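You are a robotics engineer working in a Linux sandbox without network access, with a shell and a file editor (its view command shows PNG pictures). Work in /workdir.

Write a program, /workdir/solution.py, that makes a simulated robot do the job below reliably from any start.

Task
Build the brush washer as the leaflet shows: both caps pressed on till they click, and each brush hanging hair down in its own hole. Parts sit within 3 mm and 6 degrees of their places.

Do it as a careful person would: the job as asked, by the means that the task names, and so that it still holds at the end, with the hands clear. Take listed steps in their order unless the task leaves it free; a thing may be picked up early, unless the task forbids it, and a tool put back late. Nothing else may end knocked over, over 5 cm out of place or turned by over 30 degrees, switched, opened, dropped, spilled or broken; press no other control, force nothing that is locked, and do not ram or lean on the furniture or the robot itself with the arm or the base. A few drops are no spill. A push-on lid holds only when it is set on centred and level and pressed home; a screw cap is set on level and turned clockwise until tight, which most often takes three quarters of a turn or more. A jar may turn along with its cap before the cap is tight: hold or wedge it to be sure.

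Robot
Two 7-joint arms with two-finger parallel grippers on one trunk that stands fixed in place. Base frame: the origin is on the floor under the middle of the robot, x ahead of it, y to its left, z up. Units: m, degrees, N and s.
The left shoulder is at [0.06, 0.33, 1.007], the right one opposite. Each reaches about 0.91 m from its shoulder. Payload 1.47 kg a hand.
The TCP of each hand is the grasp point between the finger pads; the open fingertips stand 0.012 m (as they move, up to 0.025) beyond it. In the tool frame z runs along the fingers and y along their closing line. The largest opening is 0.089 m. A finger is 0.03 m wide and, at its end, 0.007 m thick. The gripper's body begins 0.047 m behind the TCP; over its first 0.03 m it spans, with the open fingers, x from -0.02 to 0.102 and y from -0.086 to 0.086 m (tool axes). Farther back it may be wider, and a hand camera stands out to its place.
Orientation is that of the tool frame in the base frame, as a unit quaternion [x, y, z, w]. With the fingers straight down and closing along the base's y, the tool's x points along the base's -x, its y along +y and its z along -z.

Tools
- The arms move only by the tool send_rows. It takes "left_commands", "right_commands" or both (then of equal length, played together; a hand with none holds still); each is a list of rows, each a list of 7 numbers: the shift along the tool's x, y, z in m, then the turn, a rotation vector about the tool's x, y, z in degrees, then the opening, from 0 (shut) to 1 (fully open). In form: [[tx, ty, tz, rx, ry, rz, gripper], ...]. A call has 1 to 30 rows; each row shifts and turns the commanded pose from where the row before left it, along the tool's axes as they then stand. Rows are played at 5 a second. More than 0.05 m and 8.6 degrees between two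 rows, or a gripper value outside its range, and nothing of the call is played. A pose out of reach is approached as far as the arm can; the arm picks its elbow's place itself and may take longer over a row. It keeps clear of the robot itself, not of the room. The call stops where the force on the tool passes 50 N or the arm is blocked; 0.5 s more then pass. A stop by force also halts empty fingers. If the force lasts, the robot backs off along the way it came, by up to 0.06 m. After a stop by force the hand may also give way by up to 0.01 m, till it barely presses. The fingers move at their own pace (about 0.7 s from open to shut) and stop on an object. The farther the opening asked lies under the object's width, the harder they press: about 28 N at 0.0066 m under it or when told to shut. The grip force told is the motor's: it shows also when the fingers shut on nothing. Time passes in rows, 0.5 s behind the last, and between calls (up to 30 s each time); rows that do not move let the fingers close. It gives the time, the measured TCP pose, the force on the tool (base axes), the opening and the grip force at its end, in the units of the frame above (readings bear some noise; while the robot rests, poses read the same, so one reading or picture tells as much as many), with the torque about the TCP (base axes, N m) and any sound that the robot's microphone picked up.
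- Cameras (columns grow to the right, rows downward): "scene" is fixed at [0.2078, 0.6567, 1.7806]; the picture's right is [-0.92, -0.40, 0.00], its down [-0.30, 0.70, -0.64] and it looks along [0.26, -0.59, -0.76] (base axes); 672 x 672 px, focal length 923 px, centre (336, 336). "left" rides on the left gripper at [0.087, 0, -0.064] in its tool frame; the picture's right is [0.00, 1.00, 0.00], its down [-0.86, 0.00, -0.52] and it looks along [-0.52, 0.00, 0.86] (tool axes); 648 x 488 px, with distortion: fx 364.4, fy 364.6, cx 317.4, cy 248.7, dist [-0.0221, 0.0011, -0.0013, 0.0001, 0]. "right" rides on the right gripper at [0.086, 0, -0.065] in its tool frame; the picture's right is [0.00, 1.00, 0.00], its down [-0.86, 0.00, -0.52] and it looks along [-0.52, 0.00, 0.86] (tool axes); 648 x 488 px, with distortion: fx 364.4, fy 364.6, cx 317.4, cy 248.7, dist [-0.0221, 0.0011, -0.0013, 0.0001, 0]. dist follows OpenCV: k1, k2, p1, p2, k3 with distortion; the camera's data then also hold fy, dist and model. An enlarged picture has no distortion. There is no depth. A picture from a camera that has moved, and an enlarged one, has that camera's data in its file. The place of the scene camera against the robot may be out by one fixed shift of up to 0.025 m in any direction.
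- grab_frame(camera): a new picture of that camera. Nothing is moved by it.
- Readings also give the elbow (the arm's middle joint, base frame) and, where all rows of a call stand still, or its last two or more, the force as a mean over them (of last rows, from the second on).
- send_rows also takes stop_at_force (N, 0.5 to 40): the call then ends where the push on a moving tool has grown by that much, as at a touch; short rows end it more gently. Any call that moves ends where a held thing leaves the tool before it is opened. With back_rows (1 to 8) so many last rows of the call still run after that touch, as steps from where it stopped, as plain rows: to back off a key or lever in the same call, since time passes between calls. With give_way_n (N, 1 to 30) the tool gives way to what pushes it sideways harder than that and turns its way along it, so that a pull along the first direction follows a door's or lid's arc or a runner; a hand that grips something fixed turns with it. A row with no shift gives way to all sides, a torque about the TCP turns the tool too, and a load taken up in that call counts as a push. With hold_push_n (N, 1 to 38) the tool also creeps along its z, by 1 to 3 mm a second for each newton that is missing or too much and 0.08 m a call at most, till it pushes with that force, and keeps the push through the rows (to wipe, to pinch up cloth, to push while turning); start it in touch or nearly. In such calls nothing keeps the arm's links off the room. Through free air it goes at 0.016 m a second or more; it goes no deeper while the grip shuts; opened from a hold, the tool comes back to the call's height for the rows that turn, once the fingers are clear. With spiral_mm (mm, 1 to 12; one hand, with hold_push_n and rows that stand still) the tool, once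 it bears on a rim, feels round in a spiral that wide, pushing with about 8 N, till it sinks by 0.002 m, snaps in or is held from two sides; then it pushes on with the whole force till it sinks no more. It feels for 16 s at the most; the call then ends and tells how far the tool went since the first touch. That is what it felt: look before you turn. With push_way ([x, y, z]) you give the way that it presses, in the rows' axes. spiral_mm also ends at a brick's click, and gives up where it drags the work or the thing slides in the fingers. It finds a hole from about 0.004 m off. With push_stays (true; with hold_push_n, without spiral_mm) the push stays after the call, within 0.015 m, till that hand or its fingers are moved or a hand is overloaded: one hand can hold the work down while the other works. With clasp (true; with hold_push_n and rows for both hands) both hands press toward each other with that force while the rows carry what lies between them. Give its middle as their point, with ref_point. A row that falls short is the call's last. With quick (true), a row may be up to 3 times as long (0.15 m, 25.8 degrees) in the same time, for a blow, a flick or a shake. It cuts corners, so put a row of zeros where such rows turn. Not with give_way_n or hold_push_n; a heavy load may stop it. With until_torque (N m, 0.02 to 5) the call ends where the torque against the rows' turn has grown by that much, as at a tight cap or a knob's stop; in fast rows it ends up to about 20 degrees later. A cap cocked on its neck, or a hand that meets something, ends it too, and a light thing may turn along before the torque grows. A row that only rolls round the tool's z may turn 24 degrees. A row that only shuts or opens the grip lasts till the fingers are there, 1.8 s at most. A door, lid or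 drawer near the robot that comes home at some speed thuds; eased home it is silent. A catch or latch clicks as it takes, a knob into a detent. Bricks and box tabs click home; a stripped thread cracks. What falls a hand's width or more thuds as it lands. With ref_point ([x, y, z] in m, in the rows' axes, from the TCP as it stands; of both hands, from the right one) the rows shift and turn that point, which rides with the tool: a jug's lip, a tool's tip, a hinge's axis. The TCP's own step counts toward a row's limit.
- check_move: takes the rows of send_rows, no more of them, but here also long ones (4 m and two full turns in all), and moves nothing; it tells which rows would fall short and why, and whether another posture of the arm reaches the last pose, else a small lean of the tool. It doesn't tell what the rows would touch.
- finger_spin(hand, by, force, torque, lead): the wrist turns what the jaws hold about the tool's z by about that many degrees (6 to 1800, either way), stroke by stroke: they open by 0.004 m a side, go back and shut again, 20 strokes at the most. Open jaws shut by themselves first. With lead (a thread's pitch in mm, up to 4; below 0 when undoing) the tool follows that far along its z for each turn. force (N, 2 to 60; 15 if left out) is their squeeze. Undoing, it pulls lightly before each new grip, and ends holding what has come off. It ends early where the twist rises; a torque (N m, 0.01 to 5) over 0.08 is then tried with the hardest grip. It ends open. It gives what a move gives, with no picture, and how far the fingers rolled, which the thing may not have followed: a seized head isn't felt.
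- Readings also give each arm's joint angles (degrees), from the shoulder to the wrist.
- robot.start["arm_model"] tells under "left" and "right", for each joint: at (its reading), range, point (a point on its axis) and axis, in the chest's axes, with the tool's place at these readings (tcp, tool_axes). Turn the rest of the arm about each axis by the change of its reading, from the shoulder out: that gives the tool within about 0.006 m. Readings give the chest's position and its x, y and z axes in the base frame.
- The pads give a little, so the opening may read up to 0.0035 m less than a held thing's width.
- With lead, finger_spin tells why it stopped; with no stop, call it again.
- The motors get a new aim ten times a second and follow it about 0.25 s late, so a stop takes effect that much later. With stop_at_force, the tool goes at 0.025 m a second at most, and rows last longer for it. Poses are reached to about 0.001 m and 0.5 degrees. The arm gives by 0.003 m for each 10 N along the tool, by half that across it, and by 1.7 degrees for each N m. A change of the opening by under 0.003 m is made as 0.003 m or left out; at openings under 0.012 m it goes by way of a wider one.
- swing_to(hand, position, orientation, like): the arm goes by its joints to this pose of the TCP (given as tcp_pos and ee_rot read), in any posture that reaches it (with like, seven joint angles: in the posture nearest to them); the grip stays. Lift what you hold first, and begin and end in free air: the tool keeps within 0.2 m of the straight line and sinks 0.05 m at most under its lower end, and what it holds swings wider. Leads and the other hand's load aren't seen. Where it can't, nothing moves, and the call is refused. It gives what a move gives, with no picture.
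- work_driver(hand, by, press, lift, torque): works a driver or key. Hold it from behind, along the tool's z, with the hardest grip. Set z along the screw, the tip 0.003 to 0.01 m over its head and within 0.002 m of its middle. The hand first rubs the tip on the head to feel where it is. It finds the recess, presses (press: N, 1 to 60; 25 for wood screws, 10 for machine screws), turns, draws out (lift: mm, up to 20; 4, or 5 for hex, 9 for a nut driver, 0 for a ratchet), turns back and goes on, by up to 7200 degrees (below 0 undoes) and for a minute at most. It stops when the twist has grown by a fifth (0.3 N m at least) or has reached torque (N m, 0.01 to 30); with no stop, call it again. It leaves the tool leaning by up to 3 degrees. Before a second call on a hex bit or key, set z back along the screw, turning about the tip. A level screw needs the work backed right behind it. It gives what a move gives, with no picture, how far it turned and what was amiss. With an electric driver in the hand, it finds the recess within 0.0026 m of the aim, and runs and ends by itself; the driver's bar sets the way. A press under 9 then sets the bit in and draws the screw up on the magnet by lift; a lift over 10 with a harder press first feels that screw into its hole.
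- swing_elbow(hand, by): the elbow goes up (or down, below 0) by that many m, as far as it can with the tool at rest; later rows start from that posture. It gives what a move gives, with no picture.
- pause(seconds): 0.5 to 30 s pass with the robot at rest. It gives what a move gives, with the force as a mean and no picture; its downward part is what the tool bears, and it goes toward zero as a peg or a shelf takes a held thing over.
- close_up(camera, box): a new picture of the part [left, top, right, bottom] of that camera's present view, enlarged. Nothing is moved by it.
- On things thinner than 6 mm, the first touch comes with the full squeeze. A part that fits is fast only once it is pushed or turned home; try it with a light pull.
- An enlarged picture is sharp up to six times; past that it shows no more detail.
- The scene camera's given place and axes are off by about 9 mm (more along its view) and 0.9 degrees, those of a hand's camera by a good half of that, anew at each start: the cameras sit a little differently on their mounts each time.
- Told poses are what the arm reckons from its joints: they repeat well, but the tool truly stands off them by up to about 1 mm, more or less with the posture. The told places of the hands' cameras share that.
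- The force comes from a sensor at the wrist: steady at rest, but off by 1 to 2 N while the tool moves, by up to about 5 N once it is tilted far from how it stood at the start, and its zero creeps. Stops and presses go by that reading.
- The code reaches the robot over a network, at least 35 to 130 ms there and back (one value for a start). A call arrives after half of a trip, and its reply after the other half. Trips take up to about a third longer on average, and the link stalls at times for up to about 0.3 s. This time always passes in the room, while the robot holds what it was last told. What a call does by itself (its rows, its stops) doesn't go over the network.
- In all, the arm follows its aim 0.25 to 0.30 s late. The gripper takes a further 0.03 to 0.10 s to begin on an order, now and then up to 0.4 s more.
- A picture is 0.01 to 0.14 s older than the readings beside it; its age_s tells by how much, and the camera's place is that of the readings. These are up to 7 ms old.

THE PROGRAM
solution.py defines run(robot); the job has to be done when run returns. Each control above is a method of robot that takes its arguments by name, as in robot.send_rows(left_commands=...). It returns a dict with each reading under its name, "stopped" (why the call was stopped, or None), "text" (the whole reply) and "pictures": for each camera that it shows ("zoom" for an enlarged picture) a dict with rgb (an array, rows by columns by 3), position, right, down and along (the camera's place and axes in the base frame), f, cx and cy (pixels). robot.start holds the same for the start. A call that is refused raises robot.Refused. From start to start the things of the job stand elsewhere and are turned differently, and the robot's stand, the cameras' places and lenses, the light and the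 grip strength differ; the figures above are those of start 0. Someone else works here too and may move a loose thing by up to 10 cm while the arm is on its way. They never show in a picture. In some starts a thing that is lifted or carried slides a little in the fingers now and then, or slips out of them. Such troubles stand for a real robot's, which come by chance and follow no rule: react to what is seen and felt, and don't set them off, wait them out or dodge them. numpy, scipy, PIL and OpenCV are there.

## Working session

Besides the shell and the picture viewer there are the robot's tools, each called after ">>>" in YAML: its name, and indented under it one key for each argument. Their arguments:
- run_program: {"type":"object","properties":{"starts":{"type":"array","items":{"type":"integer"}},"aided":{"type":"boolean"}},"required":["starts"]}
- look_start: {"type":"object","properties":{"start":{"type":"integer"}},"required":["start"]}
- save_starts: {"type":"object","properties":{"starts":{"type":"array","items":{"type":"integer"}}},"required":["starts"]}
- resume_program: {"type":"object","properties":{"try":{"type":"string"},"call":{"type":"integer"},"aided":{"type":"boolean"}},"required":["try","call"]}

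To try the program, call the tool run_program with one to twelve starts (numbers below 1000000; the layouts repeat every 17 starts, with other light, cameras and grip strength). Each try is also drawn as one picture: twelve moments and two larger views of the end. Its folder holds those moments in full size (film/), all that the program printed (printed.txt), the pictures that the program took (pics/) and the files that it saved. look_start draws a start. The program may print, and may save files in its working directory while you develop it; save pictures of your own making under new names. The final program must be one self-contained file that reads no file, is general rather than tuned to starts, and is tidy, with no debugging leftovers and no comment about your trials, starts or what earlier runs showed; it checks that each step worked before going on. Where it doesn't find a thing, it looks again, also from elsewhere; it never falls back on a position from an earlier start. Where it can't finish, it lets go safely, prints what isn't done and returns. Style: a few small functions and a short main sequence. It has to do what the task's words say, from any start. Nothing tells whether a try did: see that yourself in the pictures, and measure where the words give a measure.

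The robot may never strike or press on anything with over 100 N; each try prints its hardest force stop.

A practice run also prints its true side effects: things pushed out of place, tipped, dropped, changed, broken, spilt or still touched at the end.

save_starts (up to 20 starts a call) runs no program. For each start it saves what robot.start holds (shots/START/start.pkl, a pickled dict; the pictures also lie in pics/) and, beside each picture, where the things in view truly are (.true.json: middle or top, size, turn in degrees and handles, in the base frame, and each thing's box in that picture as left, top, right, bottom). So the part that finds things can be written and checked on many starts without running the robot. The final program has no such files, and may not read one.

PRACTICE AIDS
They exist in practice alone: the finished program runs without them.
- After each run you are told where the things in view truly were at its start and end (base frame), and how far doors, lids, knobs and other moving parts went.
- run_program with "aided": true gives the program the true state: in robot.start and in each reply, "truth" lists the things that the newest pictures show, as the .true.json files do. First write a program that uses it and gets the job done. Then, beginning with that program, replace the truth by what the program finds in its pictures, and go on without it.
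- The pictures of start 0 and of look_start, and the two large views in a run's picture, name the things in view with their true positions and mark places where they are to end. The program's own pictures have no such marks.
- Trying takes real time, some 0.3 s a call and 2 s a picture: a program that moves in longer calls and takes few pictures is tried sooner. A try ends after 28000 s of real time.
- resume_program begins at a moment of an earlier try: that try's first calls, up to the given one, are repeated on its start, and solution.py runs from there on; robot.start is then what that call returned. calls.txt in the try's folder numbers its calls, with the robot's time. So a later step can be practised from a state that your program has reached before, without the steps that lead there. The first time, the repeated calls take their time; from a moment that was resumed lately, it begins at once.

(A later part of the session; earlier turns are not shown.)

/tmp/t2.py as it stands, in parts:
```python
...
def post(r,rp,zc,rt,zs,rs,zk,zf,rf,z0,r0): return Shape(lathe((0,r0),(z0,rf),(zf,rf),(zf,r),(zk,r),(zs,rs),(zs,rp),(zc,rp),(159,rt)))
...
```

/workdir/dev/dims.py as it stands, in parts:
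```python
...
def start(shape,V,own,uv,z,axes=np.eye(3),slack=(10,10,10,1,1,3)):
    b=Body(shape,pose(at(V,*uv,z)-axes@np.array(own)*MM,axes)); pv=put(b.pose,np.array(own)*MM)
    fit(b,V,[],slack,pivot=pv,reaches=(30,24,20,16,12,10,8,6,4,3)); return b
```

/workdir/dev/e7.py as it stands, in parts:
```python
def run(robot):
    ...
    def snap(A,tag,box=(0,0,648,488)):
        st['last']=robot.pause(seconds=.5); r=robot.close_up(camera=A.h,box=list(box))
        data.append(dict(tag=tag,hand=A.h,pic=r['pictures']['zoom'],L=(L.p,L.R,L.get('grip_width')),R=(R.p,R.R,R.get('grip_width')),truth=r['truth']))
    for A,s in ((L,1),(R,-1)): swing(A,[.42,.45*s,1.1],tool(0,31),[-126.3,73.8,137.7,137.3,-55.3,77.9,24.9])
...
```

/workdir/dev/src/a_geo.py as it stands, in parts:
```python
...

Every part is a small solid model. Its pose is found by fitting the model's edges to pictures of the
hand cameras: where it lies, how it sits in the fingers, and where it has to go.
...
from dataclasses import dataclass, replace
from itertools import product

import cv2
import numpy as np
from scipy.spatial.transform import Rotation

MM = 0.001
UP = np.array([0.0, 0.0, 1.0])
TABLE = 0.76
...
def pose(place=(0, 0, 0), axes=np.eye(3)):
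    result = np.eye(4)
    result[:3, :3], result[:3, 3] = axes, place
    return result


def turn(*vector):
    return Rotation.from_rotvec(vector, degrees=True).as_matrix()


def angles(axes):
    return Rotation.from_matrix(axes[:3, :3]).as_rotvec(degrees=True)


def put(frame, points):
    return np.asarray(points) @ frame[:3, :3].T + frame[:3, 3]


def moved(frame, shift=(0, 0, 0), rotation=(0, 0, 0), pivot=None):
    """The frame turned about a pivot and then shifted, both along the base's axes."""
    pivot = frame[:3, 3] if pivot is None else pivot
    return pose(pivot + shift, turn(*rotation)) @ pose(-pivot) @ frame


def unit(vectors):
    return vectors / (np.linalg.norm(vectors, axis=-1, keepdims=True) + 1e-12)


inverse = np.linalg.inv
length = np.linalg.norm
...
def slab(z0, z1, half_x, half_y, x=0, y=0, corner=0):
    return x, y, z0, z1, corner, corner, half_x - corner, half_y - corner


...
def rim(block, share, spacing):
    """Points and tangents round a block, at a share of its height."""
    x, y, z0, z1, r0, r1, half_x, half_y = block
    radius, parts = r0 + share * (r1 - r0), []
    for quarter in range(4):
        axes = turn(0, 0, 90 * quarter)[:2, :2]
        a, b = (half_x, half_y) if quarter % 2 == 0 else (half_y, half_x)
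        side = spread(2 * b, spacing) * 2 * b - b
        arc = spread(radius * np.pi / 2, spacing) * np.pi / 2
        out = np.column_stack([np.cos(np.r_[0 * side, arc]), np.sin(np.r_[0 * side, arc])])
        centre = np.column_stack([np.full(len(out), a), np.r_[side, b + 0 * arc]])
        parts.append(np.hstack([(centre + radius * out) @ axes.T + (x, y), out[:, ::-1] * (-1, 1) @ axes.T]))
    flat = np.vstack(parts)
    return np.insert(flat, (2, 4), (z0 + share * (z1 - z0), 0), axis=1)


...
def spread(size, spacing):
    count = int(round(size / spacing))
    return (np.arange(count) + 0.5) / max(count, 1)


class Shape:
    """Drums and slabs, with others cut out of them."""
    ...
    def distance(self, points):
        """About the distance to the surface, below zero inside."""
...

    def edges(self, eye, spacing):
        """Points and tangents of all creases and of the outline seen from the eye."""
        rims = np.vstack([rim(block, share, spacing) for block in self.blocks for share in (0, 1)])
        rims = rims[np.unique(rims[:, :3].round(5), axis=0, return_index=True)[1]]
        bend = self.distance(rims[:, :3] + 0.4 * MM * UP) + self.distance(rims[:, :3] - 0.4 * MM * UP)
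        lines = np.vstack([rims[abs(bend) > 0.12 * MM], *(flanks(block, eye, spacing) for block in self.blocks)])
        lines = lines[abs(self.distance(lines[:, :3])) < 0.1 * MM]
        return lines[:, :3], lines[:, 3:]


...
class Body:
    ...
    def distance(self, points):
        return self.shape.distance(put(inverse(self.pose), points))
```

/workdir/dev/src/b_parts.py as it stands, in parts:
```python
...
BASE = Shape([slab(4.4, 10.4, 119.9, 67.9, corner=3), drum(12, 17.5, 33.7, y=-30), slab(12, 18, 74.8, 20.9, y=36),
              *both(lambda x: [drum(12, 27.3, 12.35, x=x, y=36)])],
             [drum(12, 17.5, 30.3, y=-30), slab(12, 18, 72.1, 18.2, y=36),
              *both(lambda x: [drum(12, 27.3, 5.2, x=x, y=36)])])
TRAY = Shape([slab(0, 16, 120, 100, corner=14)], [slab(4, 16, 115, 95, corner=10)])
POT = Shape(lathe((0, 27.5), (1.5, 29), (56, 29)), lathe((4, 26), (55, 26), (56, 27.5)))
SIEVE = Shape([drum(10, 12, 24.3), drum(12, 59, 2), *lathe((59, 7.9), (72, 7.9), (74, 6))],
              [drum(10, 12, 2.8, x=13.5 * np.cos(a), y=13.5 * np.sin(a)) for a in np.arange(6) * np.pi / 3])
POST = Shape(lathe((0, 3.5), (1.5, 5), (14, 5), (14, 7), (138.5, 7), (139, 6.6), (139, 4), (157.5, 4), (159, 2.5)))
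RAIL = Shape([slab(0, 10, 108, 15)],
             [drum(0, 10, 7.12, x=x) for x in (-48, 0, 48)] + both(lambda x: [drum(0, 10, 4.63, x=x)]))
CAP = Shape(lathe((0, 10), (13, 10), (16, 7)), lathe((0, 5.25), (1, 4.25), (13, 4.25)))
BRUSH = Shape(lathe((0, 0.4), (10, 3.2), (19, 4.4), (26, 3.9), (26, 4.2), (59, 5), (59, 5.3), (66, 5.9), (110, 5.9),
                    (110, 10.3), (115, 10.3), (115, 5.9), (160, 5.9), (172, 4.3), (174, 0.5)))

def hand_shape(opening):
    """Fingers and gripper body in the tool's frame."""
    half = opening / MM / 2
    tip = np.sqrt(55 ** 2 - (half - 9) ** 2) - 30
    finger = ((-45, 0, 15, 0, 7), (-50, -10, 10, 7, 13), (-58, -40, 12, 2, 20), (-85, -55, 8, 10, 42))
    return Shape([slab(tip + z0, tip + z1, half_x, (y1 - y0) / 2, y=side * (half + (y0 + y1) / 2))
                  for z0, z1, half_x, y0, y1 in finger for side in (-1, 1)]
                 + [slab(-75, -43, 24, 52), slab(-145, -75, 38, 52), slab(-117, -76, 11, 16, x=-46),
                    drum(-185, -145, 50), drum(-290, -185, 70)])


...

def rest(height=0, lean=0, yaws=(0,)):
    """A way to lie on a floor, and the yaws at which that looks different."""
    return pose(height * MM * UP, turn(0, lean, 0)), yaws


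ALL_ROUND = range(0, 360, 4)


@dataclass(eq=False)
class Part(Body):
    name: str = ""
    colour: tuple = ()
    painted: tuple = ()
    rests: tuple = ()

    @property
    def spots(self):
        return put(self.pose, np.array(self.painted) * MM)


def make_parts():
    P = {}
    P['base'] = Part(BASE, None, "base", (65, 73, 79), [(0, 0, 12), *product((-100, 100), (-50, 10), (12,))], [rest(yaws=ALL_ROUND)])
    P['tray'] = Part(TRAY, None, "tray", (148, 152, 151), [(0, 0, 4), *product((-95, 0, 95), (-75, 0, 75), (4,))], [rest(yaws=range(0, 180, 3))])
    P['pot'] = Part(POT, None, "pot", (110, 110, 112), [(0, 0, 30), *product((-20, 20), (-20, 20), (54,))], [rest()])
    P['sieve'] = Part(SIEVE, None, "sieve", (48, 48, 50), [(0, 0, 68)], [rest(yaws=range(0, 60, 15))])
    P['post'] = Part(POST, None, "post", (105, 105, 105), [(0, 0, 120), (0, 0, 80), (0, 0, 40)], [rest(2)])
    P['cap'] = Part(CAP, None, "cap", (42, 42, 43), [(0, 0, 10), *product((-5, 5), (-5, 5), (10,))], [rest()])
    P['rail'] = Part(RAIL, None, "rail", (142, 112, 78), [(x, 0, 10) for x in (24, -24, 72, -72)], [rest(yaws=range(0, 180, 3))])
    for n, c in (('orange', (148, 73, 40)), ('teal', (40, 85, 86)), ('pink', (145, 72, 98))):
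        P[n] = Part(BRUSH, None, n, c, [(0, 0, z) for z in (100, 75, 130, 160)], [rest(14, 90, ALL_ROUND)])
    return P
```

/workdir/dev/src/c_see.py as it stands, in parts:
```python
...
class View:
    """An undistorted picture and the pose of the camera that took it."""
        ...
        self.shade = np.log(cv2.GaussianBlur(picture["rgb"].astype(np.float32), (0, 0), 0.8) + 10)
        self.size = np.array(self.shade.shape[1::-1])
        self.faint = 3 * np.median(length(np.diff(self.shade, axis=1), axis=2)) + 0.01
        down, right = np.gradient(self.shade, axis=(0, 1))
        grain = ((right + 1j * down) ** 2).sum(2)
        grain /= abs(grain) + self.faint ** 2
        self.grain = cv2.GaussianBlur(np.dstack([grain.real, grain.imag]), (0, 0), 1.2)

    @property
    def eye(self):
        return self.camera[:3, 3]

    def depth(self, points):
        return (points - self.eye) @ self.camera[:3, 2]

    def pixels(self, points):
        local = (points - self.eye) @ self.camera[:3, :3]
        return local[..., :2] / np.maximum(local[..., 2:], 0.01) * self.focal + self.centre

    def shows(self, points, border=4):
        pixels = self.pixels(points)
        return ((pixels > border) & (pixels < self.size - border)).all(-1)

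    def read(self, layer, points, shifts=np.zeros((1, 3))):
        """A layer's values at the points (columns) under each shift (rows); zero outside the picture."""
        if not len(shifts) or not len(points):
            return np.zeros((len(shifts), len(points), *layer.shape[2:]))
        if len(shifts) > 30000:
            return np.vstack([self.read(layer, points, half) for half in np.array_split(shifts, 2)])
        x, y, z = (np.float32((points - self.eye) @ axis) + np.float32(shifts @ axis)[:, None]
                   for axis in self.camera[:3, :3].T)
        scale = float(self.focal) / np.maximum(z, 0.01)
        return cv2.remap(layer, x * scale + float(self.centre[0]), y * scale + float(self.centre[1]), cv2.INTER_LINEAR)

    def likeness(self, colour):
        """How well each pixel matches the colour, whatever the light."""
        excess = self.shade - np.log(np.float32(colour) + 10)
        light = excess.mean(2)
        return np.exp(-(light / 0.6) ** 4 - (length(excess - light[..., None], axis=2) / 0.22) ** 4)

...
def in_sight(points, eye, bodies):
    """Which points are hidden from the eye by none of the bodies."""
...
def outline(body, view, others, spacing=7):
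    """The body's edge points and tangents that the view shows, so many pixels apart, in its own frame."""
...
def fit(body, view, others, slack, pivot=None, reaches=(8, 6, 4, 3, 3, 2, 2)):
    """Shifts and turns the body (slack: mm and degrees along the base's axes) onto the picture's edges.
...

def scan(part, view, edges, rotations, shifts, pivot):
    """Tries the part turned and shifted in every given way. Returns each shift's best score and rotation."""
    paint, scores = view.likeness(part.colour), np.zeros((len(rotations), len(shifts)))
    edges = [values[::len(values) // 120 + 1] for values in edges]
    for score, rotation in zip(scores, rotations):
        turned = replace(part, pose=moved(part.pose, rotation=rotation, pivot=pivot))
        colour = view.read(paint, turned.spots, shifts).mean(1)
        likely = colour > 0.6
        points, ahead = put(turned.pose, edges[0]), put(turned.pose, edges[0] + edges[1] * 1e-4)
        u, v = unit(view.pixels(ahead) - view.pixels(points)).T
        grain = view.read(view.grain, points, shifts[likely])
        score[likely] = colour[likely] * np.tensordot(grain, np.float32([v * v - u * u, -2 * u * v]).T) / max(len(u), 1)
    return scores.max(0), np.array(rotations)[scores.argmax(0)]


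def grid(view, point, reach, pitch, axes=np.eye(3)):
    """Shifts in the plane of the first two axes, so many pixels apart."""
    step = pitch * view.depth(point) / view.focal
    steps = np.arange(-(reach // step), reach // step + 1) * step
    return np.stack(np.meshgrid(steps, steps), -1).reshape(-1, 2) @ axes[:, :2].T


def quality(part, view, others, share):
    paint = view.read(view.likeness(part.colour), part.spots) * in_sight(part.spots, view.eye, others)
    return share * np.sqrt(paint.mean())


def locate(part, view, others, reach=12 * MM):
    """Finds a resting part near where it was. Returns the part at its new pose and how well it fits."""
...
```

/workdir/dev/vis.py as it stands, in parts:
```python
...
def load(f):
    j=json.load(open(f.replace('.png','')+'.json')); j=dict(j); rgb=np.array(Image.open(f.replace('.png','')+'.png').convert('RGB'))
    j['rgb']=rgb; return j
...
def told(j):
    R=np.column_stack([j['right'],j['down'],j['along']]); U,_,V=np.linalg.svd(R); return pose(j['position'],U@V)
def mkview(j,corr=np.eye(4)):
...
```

```bash
cd /workdir; python3 - <<'E'
s=open('dev/src/a_geo.py').read()
s=s.replace("from itertools import product\n","from functools import cached_property, lru_cache\nfrom itertools import pairwise, product\n").replace("from scipy.spatial.transform import Rotation","from scipy.optimize import least_squares\nfrom scipy.spatial.transform import Rotation")
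s=s.replace('''def unit(vectors):''','''def raised(frame, height):
    return moved(frame, height * UP)


def between(start, end, pace, degrees=8):
    """Poses from start to end, at most so many metres and degrees apart."""
    shift, rotation = end[:3, 3] - start[:3, 3], angles(end @ inverse(start))
    count = int(max(length(shift) / pace, length(rotation) / degrees)) + 1
    return [moved(start, share * shift, share * rotation) for share in np.linspace(0, 1, count + 1)]


def leaning(heading, tilt):
    """Tool axes: fingers down and tilted toward the heading, the camera on the upper side."""
    return turn(0, 0, heading) @ turn(180, -0, 0) @ turn(0, tilt, 0)


def bearing(vector):
    return np.degrees(np.arctan2(vector[1], vector[0]))


def unit(vectors):'''.replace("-0, 0","0, 0"))
s=s.replace('''    def edges(self, eye, spacing):''','''    @cached_property
    def points(self):
        """Points all over the solids' sides."""
        return np.vstack([rim(block, share, 6 * MM)[:, :3] for block in self.blocks[:self.solids]
                          for share in np.linspace(0, 1, int((block[3] - block[2]) / (8 * MM)) + 2)])

    def edges(self, eye, spacing):''')
s=s.replace("spread(radius * np.pi / 2, spacing)","spread(radius * np.pi / 2, spacing)")
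s+='''
    @property
    def points(self):
        return put(self.pose, self.shape.points)


def gaps(movers, others):
    """The small distances between the movers on one side and the table and the others on the other."""
    found = []
    for mover in movers:
        mine = mover.points
        found.append(mine[:, 2] - TABLE)
        for other in others:
            theirs = other.points
            for body, own, points in ((other, theirs, mine), (mover, mine, theirs)):
                near = ((points > own.min(0) - 0.03) & (points < own.max(0) + 0.03)).all(1)
                found.append(body.distance(points[near]))
    return np.concatenate(found)
'''
open('dev/src/a_geo.py','w').write(s)

s=open('dev/src/b_parts.py').read()
s=s.replace("TRAY = Shape([slab(0, 16, 120, 100, corner=14)], [slab(4, 16, 115, 95, corner=10)])","TRAY = Shape([slab(0, 14, 120.7, 101.2, corner=22)], [slab(4, 14, 115.7, 96.2, corner=17)])")
s=s.replace("def hand_shape(opening):","@lru_cache\ndef hand_shape(opening):")
s=s[:s.index('def rest(')]
s+='''def rest(height=0, lean=0, yaws=(0,)):
    """A way to lie on a floor, and the yaws at which that looks different."""
    return pose(height * MM * UP, turn(0, lean, 0)), yaws


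def grip(tilt, own, tool):
    """The pose in the tool's frame of a part whose own point lies at the tool's point."""
    return pose(np.array(tool) * MM, leaning(0, tilt).T) @ pose(-np.array(own) * MM)


def spins(step):
    return [pose(axes=turn(0, 0, angle)) for angle in range(0, 360, step)]


@dataclass(eq=False)
class Thing(Body):
    name: str = ""
    colour: tuple = ()
    painted: tuple = ()     # own points that show this colour
    rests: tuple = ()

    @property
    def spots(self):
        return put(self.pose, np.array(self.painted) * MM)


@dataclass(eq=False)
class Part(Thing):
    width: float = 0        # between the shut fingers
    opening: float = 0      # of the fingers on the way to it and away
    grips: tuple = ()
    symmetry: tuple = ()    # turns that leave it the same
    rolls: tuple = (pose(),)  # what the shutting fingers may do to it
    seat: np.ndarray = None  # its place in the base's frame
    on: tuple = ()          # the things that take it
    stroke: float = 0       # from first meeting them to its place
    aside: tuple = ()       # where it is held, back and to the left, while they are looked at
    built: bool = False


def seat(x, y, z):
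    return pose(np.array([x, y, z]) * MM)


def kit():
    """The base, the trays, and the parts in the order in which the leaflet puts them on."""
    base = Thing(BASE, None, "base", (65, 73, 79), [(0, 0, 12), *product((-100, 100), (-50, 10), (12,))],
                 [rest(yaws=range(0, 360, 4))])
    trays = [Thing(TRAY, None, "tray", (128, 131, 130), [(0, 0, 4), *product((-95, 30, 95), (-80, 0, 88), (4,))],
                   [rest(yaws=range(0, 180, 3))]) for _ in range(2)]
    pot = Part(POT, None, "pot", (115, 115, 117), [(0, 0, 30), *product((-20, 20), (-20, 20), (54,))], [rest()],
               0.058, 0.085, [grip(31, (0, 0, 44), (0, 0, 0))], spins(15),
               seat=seat(0, -30, 12), on=[base], stroke=0.006, aside=(0.05, 0))
    sieve = Part(SIEVE, None, "sieve", (48, 48, 50), [(0, 0, 68)], [rest(yaws=range(0, 60, 15))],
                 0.016, 0.034, [grip(31, (0, 0, 66), (0, 0, 12))], spins(60),
                 seat=seat(0, -30, 16), on=[pot], stroke=0.052, aside=(0.055, 0))
    posts = [Part(POST, None, "post", (105, 105, 105), [(0, 0, z) for z in (130, 90, 50)], [rest(2)],
                  0.014, 0.034, [grip(tilt, (0, 0, 119), (0, 0, 10)) for tilt in (33, 46, 60)], spins(15),
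                  seat=seat(x, 36, 14), on=[base], stroke=0.014, aside=(0.035, 0)) for x in (95, -95)]
    rail = Part(RAIL, None, "rail", (142, 112, 78), [(x, 0, 10) for x in (24, -24, 72, -72)],
                [rest(yaws=range(0, 180, 3))],
                0.03, 0.04, [grip(tilt, (x, 0, 2), (-14, 0, 24.4)) for x in (-12, -45) for tilt in (20, 32)], spins(180),
                [pose(abs(roll) * 0.26 * MM * UP, turn(roll, 0, 0)) for roll in (0, -6, 6)],
                seat=seat(0, 36, 153), on=posts, stroke=0.02, aside=(0, 0.045))
    caps = [Part(CAP, None, "cap", (42, 42, 43), [(0, 0, 10), *product((-5, 5), (-5, 5), (10,))], [rest()],
                 0.02, 0.036, [grip(tilt, (0, 0, 5.5), (-12, 0, 22)) for tilt in (45, 33)], spins(15),
                 seat=post.seat @ seat(0, 0, 149), on=[post], stroke=0.01, aside=(0.03, 0)) for post in posts]
    brushes = [Part(BRUSH, None, name + " brush", colour, [(0, 0, z) for z in (100, 75, 130, 160)],
                    [rest(14, 90, range(0, 360, 4))],
                    0.012, 0.03, [grip(75, (0, 0, 134.5), (0, 0, 16))], spins(10),
                    seat=seat(x, 36, 53), on=[rail], stroke=0.11, aside=(0.08, 0))
               for name, colour, x in (("orange", (148, 73, 40), -48), ("teal", (40, 85, 86), 0),
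                                       ("pink", (145, 72, 98), 48))]
    return base, trays, [pot, sieve, *posts, rail, *caps, *brushes]
'''
open('dev/src/b_parts.py','w').write(s)

s=open('dev/src/c_see.py').read()
s=s[:s.index('def quality(')]
s+='''def locate(thing, view, others, reach=12 * MM, held=False):
    """Finds a thing near its pose: on its floor or, with poses in the tool's frame, between the fingers.

    Returns it at the new pose, and how well that fits."""
    if held:
        pivot, plane, slack = np.array([0, 0, 10 * MM]), view.camera[:3, :3], (4, 0.7, 3, 0.5, 5, 0.5)
        rotations = [(0, angle, 0) for angle in (0, -2, 2, -4, 4, -7, 7)]
    else:
        pivot, plane, slack = thing.spots[0], np.eye(3), (5, 5, 0.4, 1, 1, 5)
        rotations = [(0, 0, angle) for angle in (0, -3, 3)]
    shifts = grid(view, thing.spots[0], reach, 2.5, plane)
    scores, rotations = scan(thing, view, outline(thing, view, others), rotations, shifts, pivot)
    best = np.argmax(scores * (1 - 0.1 * length(shifts, axis=1) / reach))
    thing = replace(thing, pose=moved(thing.pose, shifts[best], rotations[best], pivot))
    share = fit(thing, view, others, slack, pivot + shifts[best], reaches=(4, 3, 3, 2, 2))
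    shown = view.shows(thing.spots) & in_sight(thing.spots, view.eye, others)
    colour = view.read(view.likeness(thing.colour), thing.spots[shown])
    return thing, share * np.sqrt(colour.sum() / max(shown.sum(), len(shown) / 2))


def search(thing, view, others, floor):
    """Looks for a resting thing in the whole view. Returns likely finds, the best first."""
    finds = []
    for frame, yaws in thing.rests:
        trial = replace(thing, pose=frame)
        trial.pose = moved(frame, (*(view.eye - trial.spots[0])[:2], TABLE + 3 * MM))
        pivot, shifts = trial.spots[0], grid(view, trial.spots[0], 0.45, 2)
        shifts = shifts[view.read(view.likeness(thing.colour), pivot[None], shifts)[:, 0] > 0.5]
        scores, rotations = scan(trial, view, outline(trial, view, []), [(0, 0, yaw) for yaw in yaws], shifts, pivot)
        for _ in range(6 if len(shifts) else 0):
            best = scores.argmax()
            shift = shifts[best] + (floor(pivot + shifts[best]) - TABLE - 3 * MM) * UP
            finds.append(locate(replace(thing, pose=moved(trial.pose, shift, rotations[best], pivot)), view, others, 5 * MM))
            scores[length(shifts - shifts[best], axis=1) < 0.015] = 0
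    return [find for find, score in sorted(finds, key=lambda find: -find[1]) if score > 0.35]
'''
s=s.replace("def scan(part, view, edges","def scan(thing, view, edges").replace("Tries the part turned","Tries the thing turned").replace("view.likeness(part.colour), np.zeros","view.likeness(thing.colour), np.zeros").replace("turned = replace(part, pose=moved(part.pose, rotation","turned = replace(thing, pose=moved(thing.pose, rotation")
s=s.replace("colour = view.read(paint, turned.spots, shifts).mean(1)","colour = view.read(paint, turned.spots[view.shows(turned.spots)], shifts)\n        colour = colour.sum(1) / max(colour.shape[1], 1)")
open('dev/src/c_see.py','w').write(s)
E
cat > dev/src/d_arm.py <<'E'


# ---------------------------------------------------------------- an arm

WIDE = 0.0888
REACH = 0.645
HOME_JOINTS = [-126.3, 73.8, 137.7, 137.3, -55.3, 77.9, 24.9]


class Mishap(Exception):
    """A step that did not work."""


def camera_pose(picture):
    axes = np.column_stack([picture["right"], picture["down"], picture["along"]])
    return pose(picture["position"], Rotation.from_matrix(axes).as_matrix())


class Arm:
    def __init__(self, robot, side):
        self.robot, self.side, self.reading = robot, side, robot.start
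        sign = 1 if side == "left" else -1
        self.shoulder = np.array(robot.start["chest position"]) + (0.06, 0.33 * sign, 0)
        self.home = pose(self.shoulder + (0.36, 0.12 * sign, 0.093), leaning(0, 31))
        self.lens = robot.start["pictures"][side]
        self.mount, self.mount_error = inverse(self.tool) @ camera_pose(self.lens), np.eye(4)
        self.opening, self.load = WIDE, None

    def sense(self, name):
        return np.array(self.reading[f"{self.side}_{name}"])

    @property
    def tool(self):
        return pose(self.sense("tcp_pos"), Rotation.from_quat(self.sense("ee_rot")).as_matrix())

    def bodies(self, tool):
        """The hand and what it holds, with the tool at this pose."""
        if self.load is None:
            return [Body(hand_shape(self.opening), tool)]
        return [Body(hand_shape(self.load.width), tool), replace(self.load, pose=tool @ self.load.pose)]

    def stretch(self, tool):
        """How far the arm has to reach for this pose."""
        wrist = (put(tool, (0, 0, -0.247)) - self.shoulder) @ tool[:3, :3]
        return np.hypot(wrist[2], length(wrist[:2]) - 0.076)

    def strain(self, tool):
        """How awkward this pose is for the arm."""
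        easy = leaning(bearing(tool[:3, 3] - self.shoulder), 0)
        twist = np.degrees(np.arccos(np.clip(tool[:3, 1] @ easy[:, 1], -1, 1)))
        return (max(self.stretch(tool) - 0.59, 0) / 0.015) ** 2 + (twist / 40) ** 2 + (tool[2, 1] / 0.08) ** 2

    def drawn_in(self, tool):
        """The pose, moved toward the shoulder till it is well within reach."""
        while self.stretch(tool) > REACH - 0.01:
            tool = moved(tool, 0.004 * unit((self.shoulder - tool[:3, 3]) * (1, 1, 0.3)))
        return tool

    def rows(self, poses):
        steps = [inverse(a) @ b for a, b in pairwise(poses)]
        return [[*step[:3, 3].tolist(), *angles(step).tolist(), self.opening / WIDE] for step in steps]

    def can_pass(self, *stops):
        reply = self.robot.check_move(**{f"{self.side}_commands": self.rows([self.tool, *stops])})
        return not any("fall short" in key for key in reply)

    def send(self, rows, **options):
        """Plays the rows. Returns whether they ran to their end."""
        for first in range(0, len(rows), 30):
            self.reading = self.robot.send_rows(**{f"{self.side}_commands": rows[first:first + 30]}, **options)
            if self.load and self.sense("grip_width") < self.load.width - 0.006:
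                raise Mishap(f"the {self.load.name} slipped out of the fingers")
            if self.reading["stopped"]:
                return False
        return True

    def go(self, *stops, pace=0.04):
        poses = [self.tool] + [step for leg in pairwise([self.tool, *stops]) for step in between(*leg, pace)[1:]]
        if not self.send(self.rows(poses)):
            raise Mishap(f"the {self.side} arm was stopped: {self.reading['stopped']}")

    def settle(self, tool):
        """Goes to a pose nearby and takes out what the arm falls short of it."""
        for _ in range(4):
            self.go(tool)
            if length(self.tool[:3, 3] - tool[:3, 3]) < 0.35 * MM:
                return

    def feel(self, tool, force=4):
        """Goes toward a pose till the hand meets something. Returns whether it got there."""
        return self.send(self.rows(between(self.tool, tool, 0.005)), stop_at_force=force)

    def set_fingers(self, opening):
        self.opening = opening
        self.send(self.rows([self.tool] * 2))

    def swing_home(self):
        self.reading = self.robot.swing_to(hand=self.side, position=self.home[:3, 3].tolist(), like=HOME_JOINTS,
                                           orientation=Rotation.from_matrix(self.home[:3, :3]).as_quat().tolist())

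    def over(self, point, distance, heading=0, tilt=31):
        """The tool pose from which the camera looks at a point."""
        axes = leaning(bearing(point - self.shoulder) + heading, tilt)
        return self.drawn_in(pose(point - axes @ put(self.mount, distance * UP), axes))

    def look(self, body=None, margin=0.02):
        """A new picture: the whole view, or enlarged round a body."""
        self.reading = self.robot.pause(seconds=0.5)
        size = np.array(self.lens["rgb"].shape[1::-1])
        middle, half = size / 2, size / 2
        if body is not None:
            x, y, z = put(inverse(self.tool @ self.mount @ self.mount_error), body.points).T
            scale = self.lens["f"] / np.maximum(z, 0.03)
            pixels = np.clip((np.array([x, y]) * scale).T + (self.lens["cx"], self.lens["cy"]), 0, size)
            wanted = np.maximum(np.ptp(pixels, axis=0) / 2 + margin * scale.mean(), 0.045 * scale.mean())
            half = half * np.clip((wanted / half).max(), 0.2, 1)
            middle = np.clip((pixels.min(0) + pixels.max(0)) / 2, half, size - half)
        self.reading = self.robot.close_up(camera=self.side, box=np.r_[middle - half, middle + half].round().astype(int).tolist())
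        picture = self.reading["pictures"]["zoom"]
        return View(picture, camera_pose(picture) @ self.mount_error)
E
python3 - <<'E'
import pickle
d=pickle.load(open('/workdir/shots/0/start.pkl','rb')); print(list(d.keys())); print(d['pictures']['left'].keys(), d['chest position'])
E
head -30 runs/012_start5/calls.txt; grep -n "fall short" -r runs/012_start5/printed.txt | cut -c1-900
```

```text
['stopped', 'text', 'clock', 'left_tcp_pos', 'left_ee_rot', 'left_force', 'left_wrist_torque', 'left_grip_width', 'left_finger_force', 'left_joint angles', 'left_elbow', 'right_tcp_pos', 'right_ee_rot', 'right_force', 'right_wrist_torque', 'right_grip_width', 'right_finger_force', 'right_joint angles', 'right_elbow', 'chest position', 'chest axes', 'pictures', 'arm_model']
dict_keys(['position', 'right', 'down', 'along', 'f', 'cx', 'cy', 'fy', 'dist', 'model', 'age_s', 'rgb']) [-0.0, -0.0, 1.0069]
1 4.1 s swing_to
2 9.2 s swing_to
3 12.2 s send_rows
4 13.3 s pause
5 13.4 s close_up
6 15.7 s send_rows
7 16.8 s pause
8 16.9 s close_up
9 20.3 s send_rows
10 23.3 s send_rows
11 24.4 s pause
12 24.6 s close_up
13 26.8 s send_rows
14 27.9 s pause
15 28.0 s close_up
16 30.4 s send_rows
17 34.2 s send_rows
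18 37.9 s send_rows
19 40.1 s send_rows
20 41.2 s pause
21 41.3 s close_up
22 42.5 s send_rows
23 43.6 s pause
24 43.7 s close_up
25 46.9 s send_rows
26 48.0 s pause
27 48.1 s close_up
28 49.4 s send_rows
29 50.5 s pause
30 50.6 s close_up
15:{'stopped': None, 'text': 'left hand would fall short: row 2 (row 2: the arm is stretched; short by 0.045 m and 0.0 degrees; no clear posture reaches the last pose from here)', 'left hand would fall short': 'row 2 (row 2: the arm is stretched; short by 0.045 m and 0.0 degrees; no clear posture reaches the last pose from here)', 'truth': [{'name': 'washer base', 'centre': [0.64, -0.137, 0.774], 'size': [0.24, 0.136, 0.028], 'yaw': -83.0, 'tilt': 0, 'foot_top_z': [0.76, 0.788]}, {'name': 'rinsing pot', 'centre': [0.592, 0.205, 0.792], 'size': [0.058, 0.058, 0.056], 'yaw': -87.0, 'tilt': 0, 'foot_top_z': [0.764, 0.82]}, {'name': 'pot sieve', 'centre': [0.596, 0.115, 0.801], 'size': [0.049, 0.048, 0.074], 'yaw': -87.0, 'tilt': 0, 'foot_top_z': [0.764, 0.838]}, {'name': 'washer post', 'centre': [0.682, 0.214, 0.845], 'size': [0.014, 0.014, 0.159], 'yaw': -87.0, 'tilt': 0, 'foot_top_z': [0.
```

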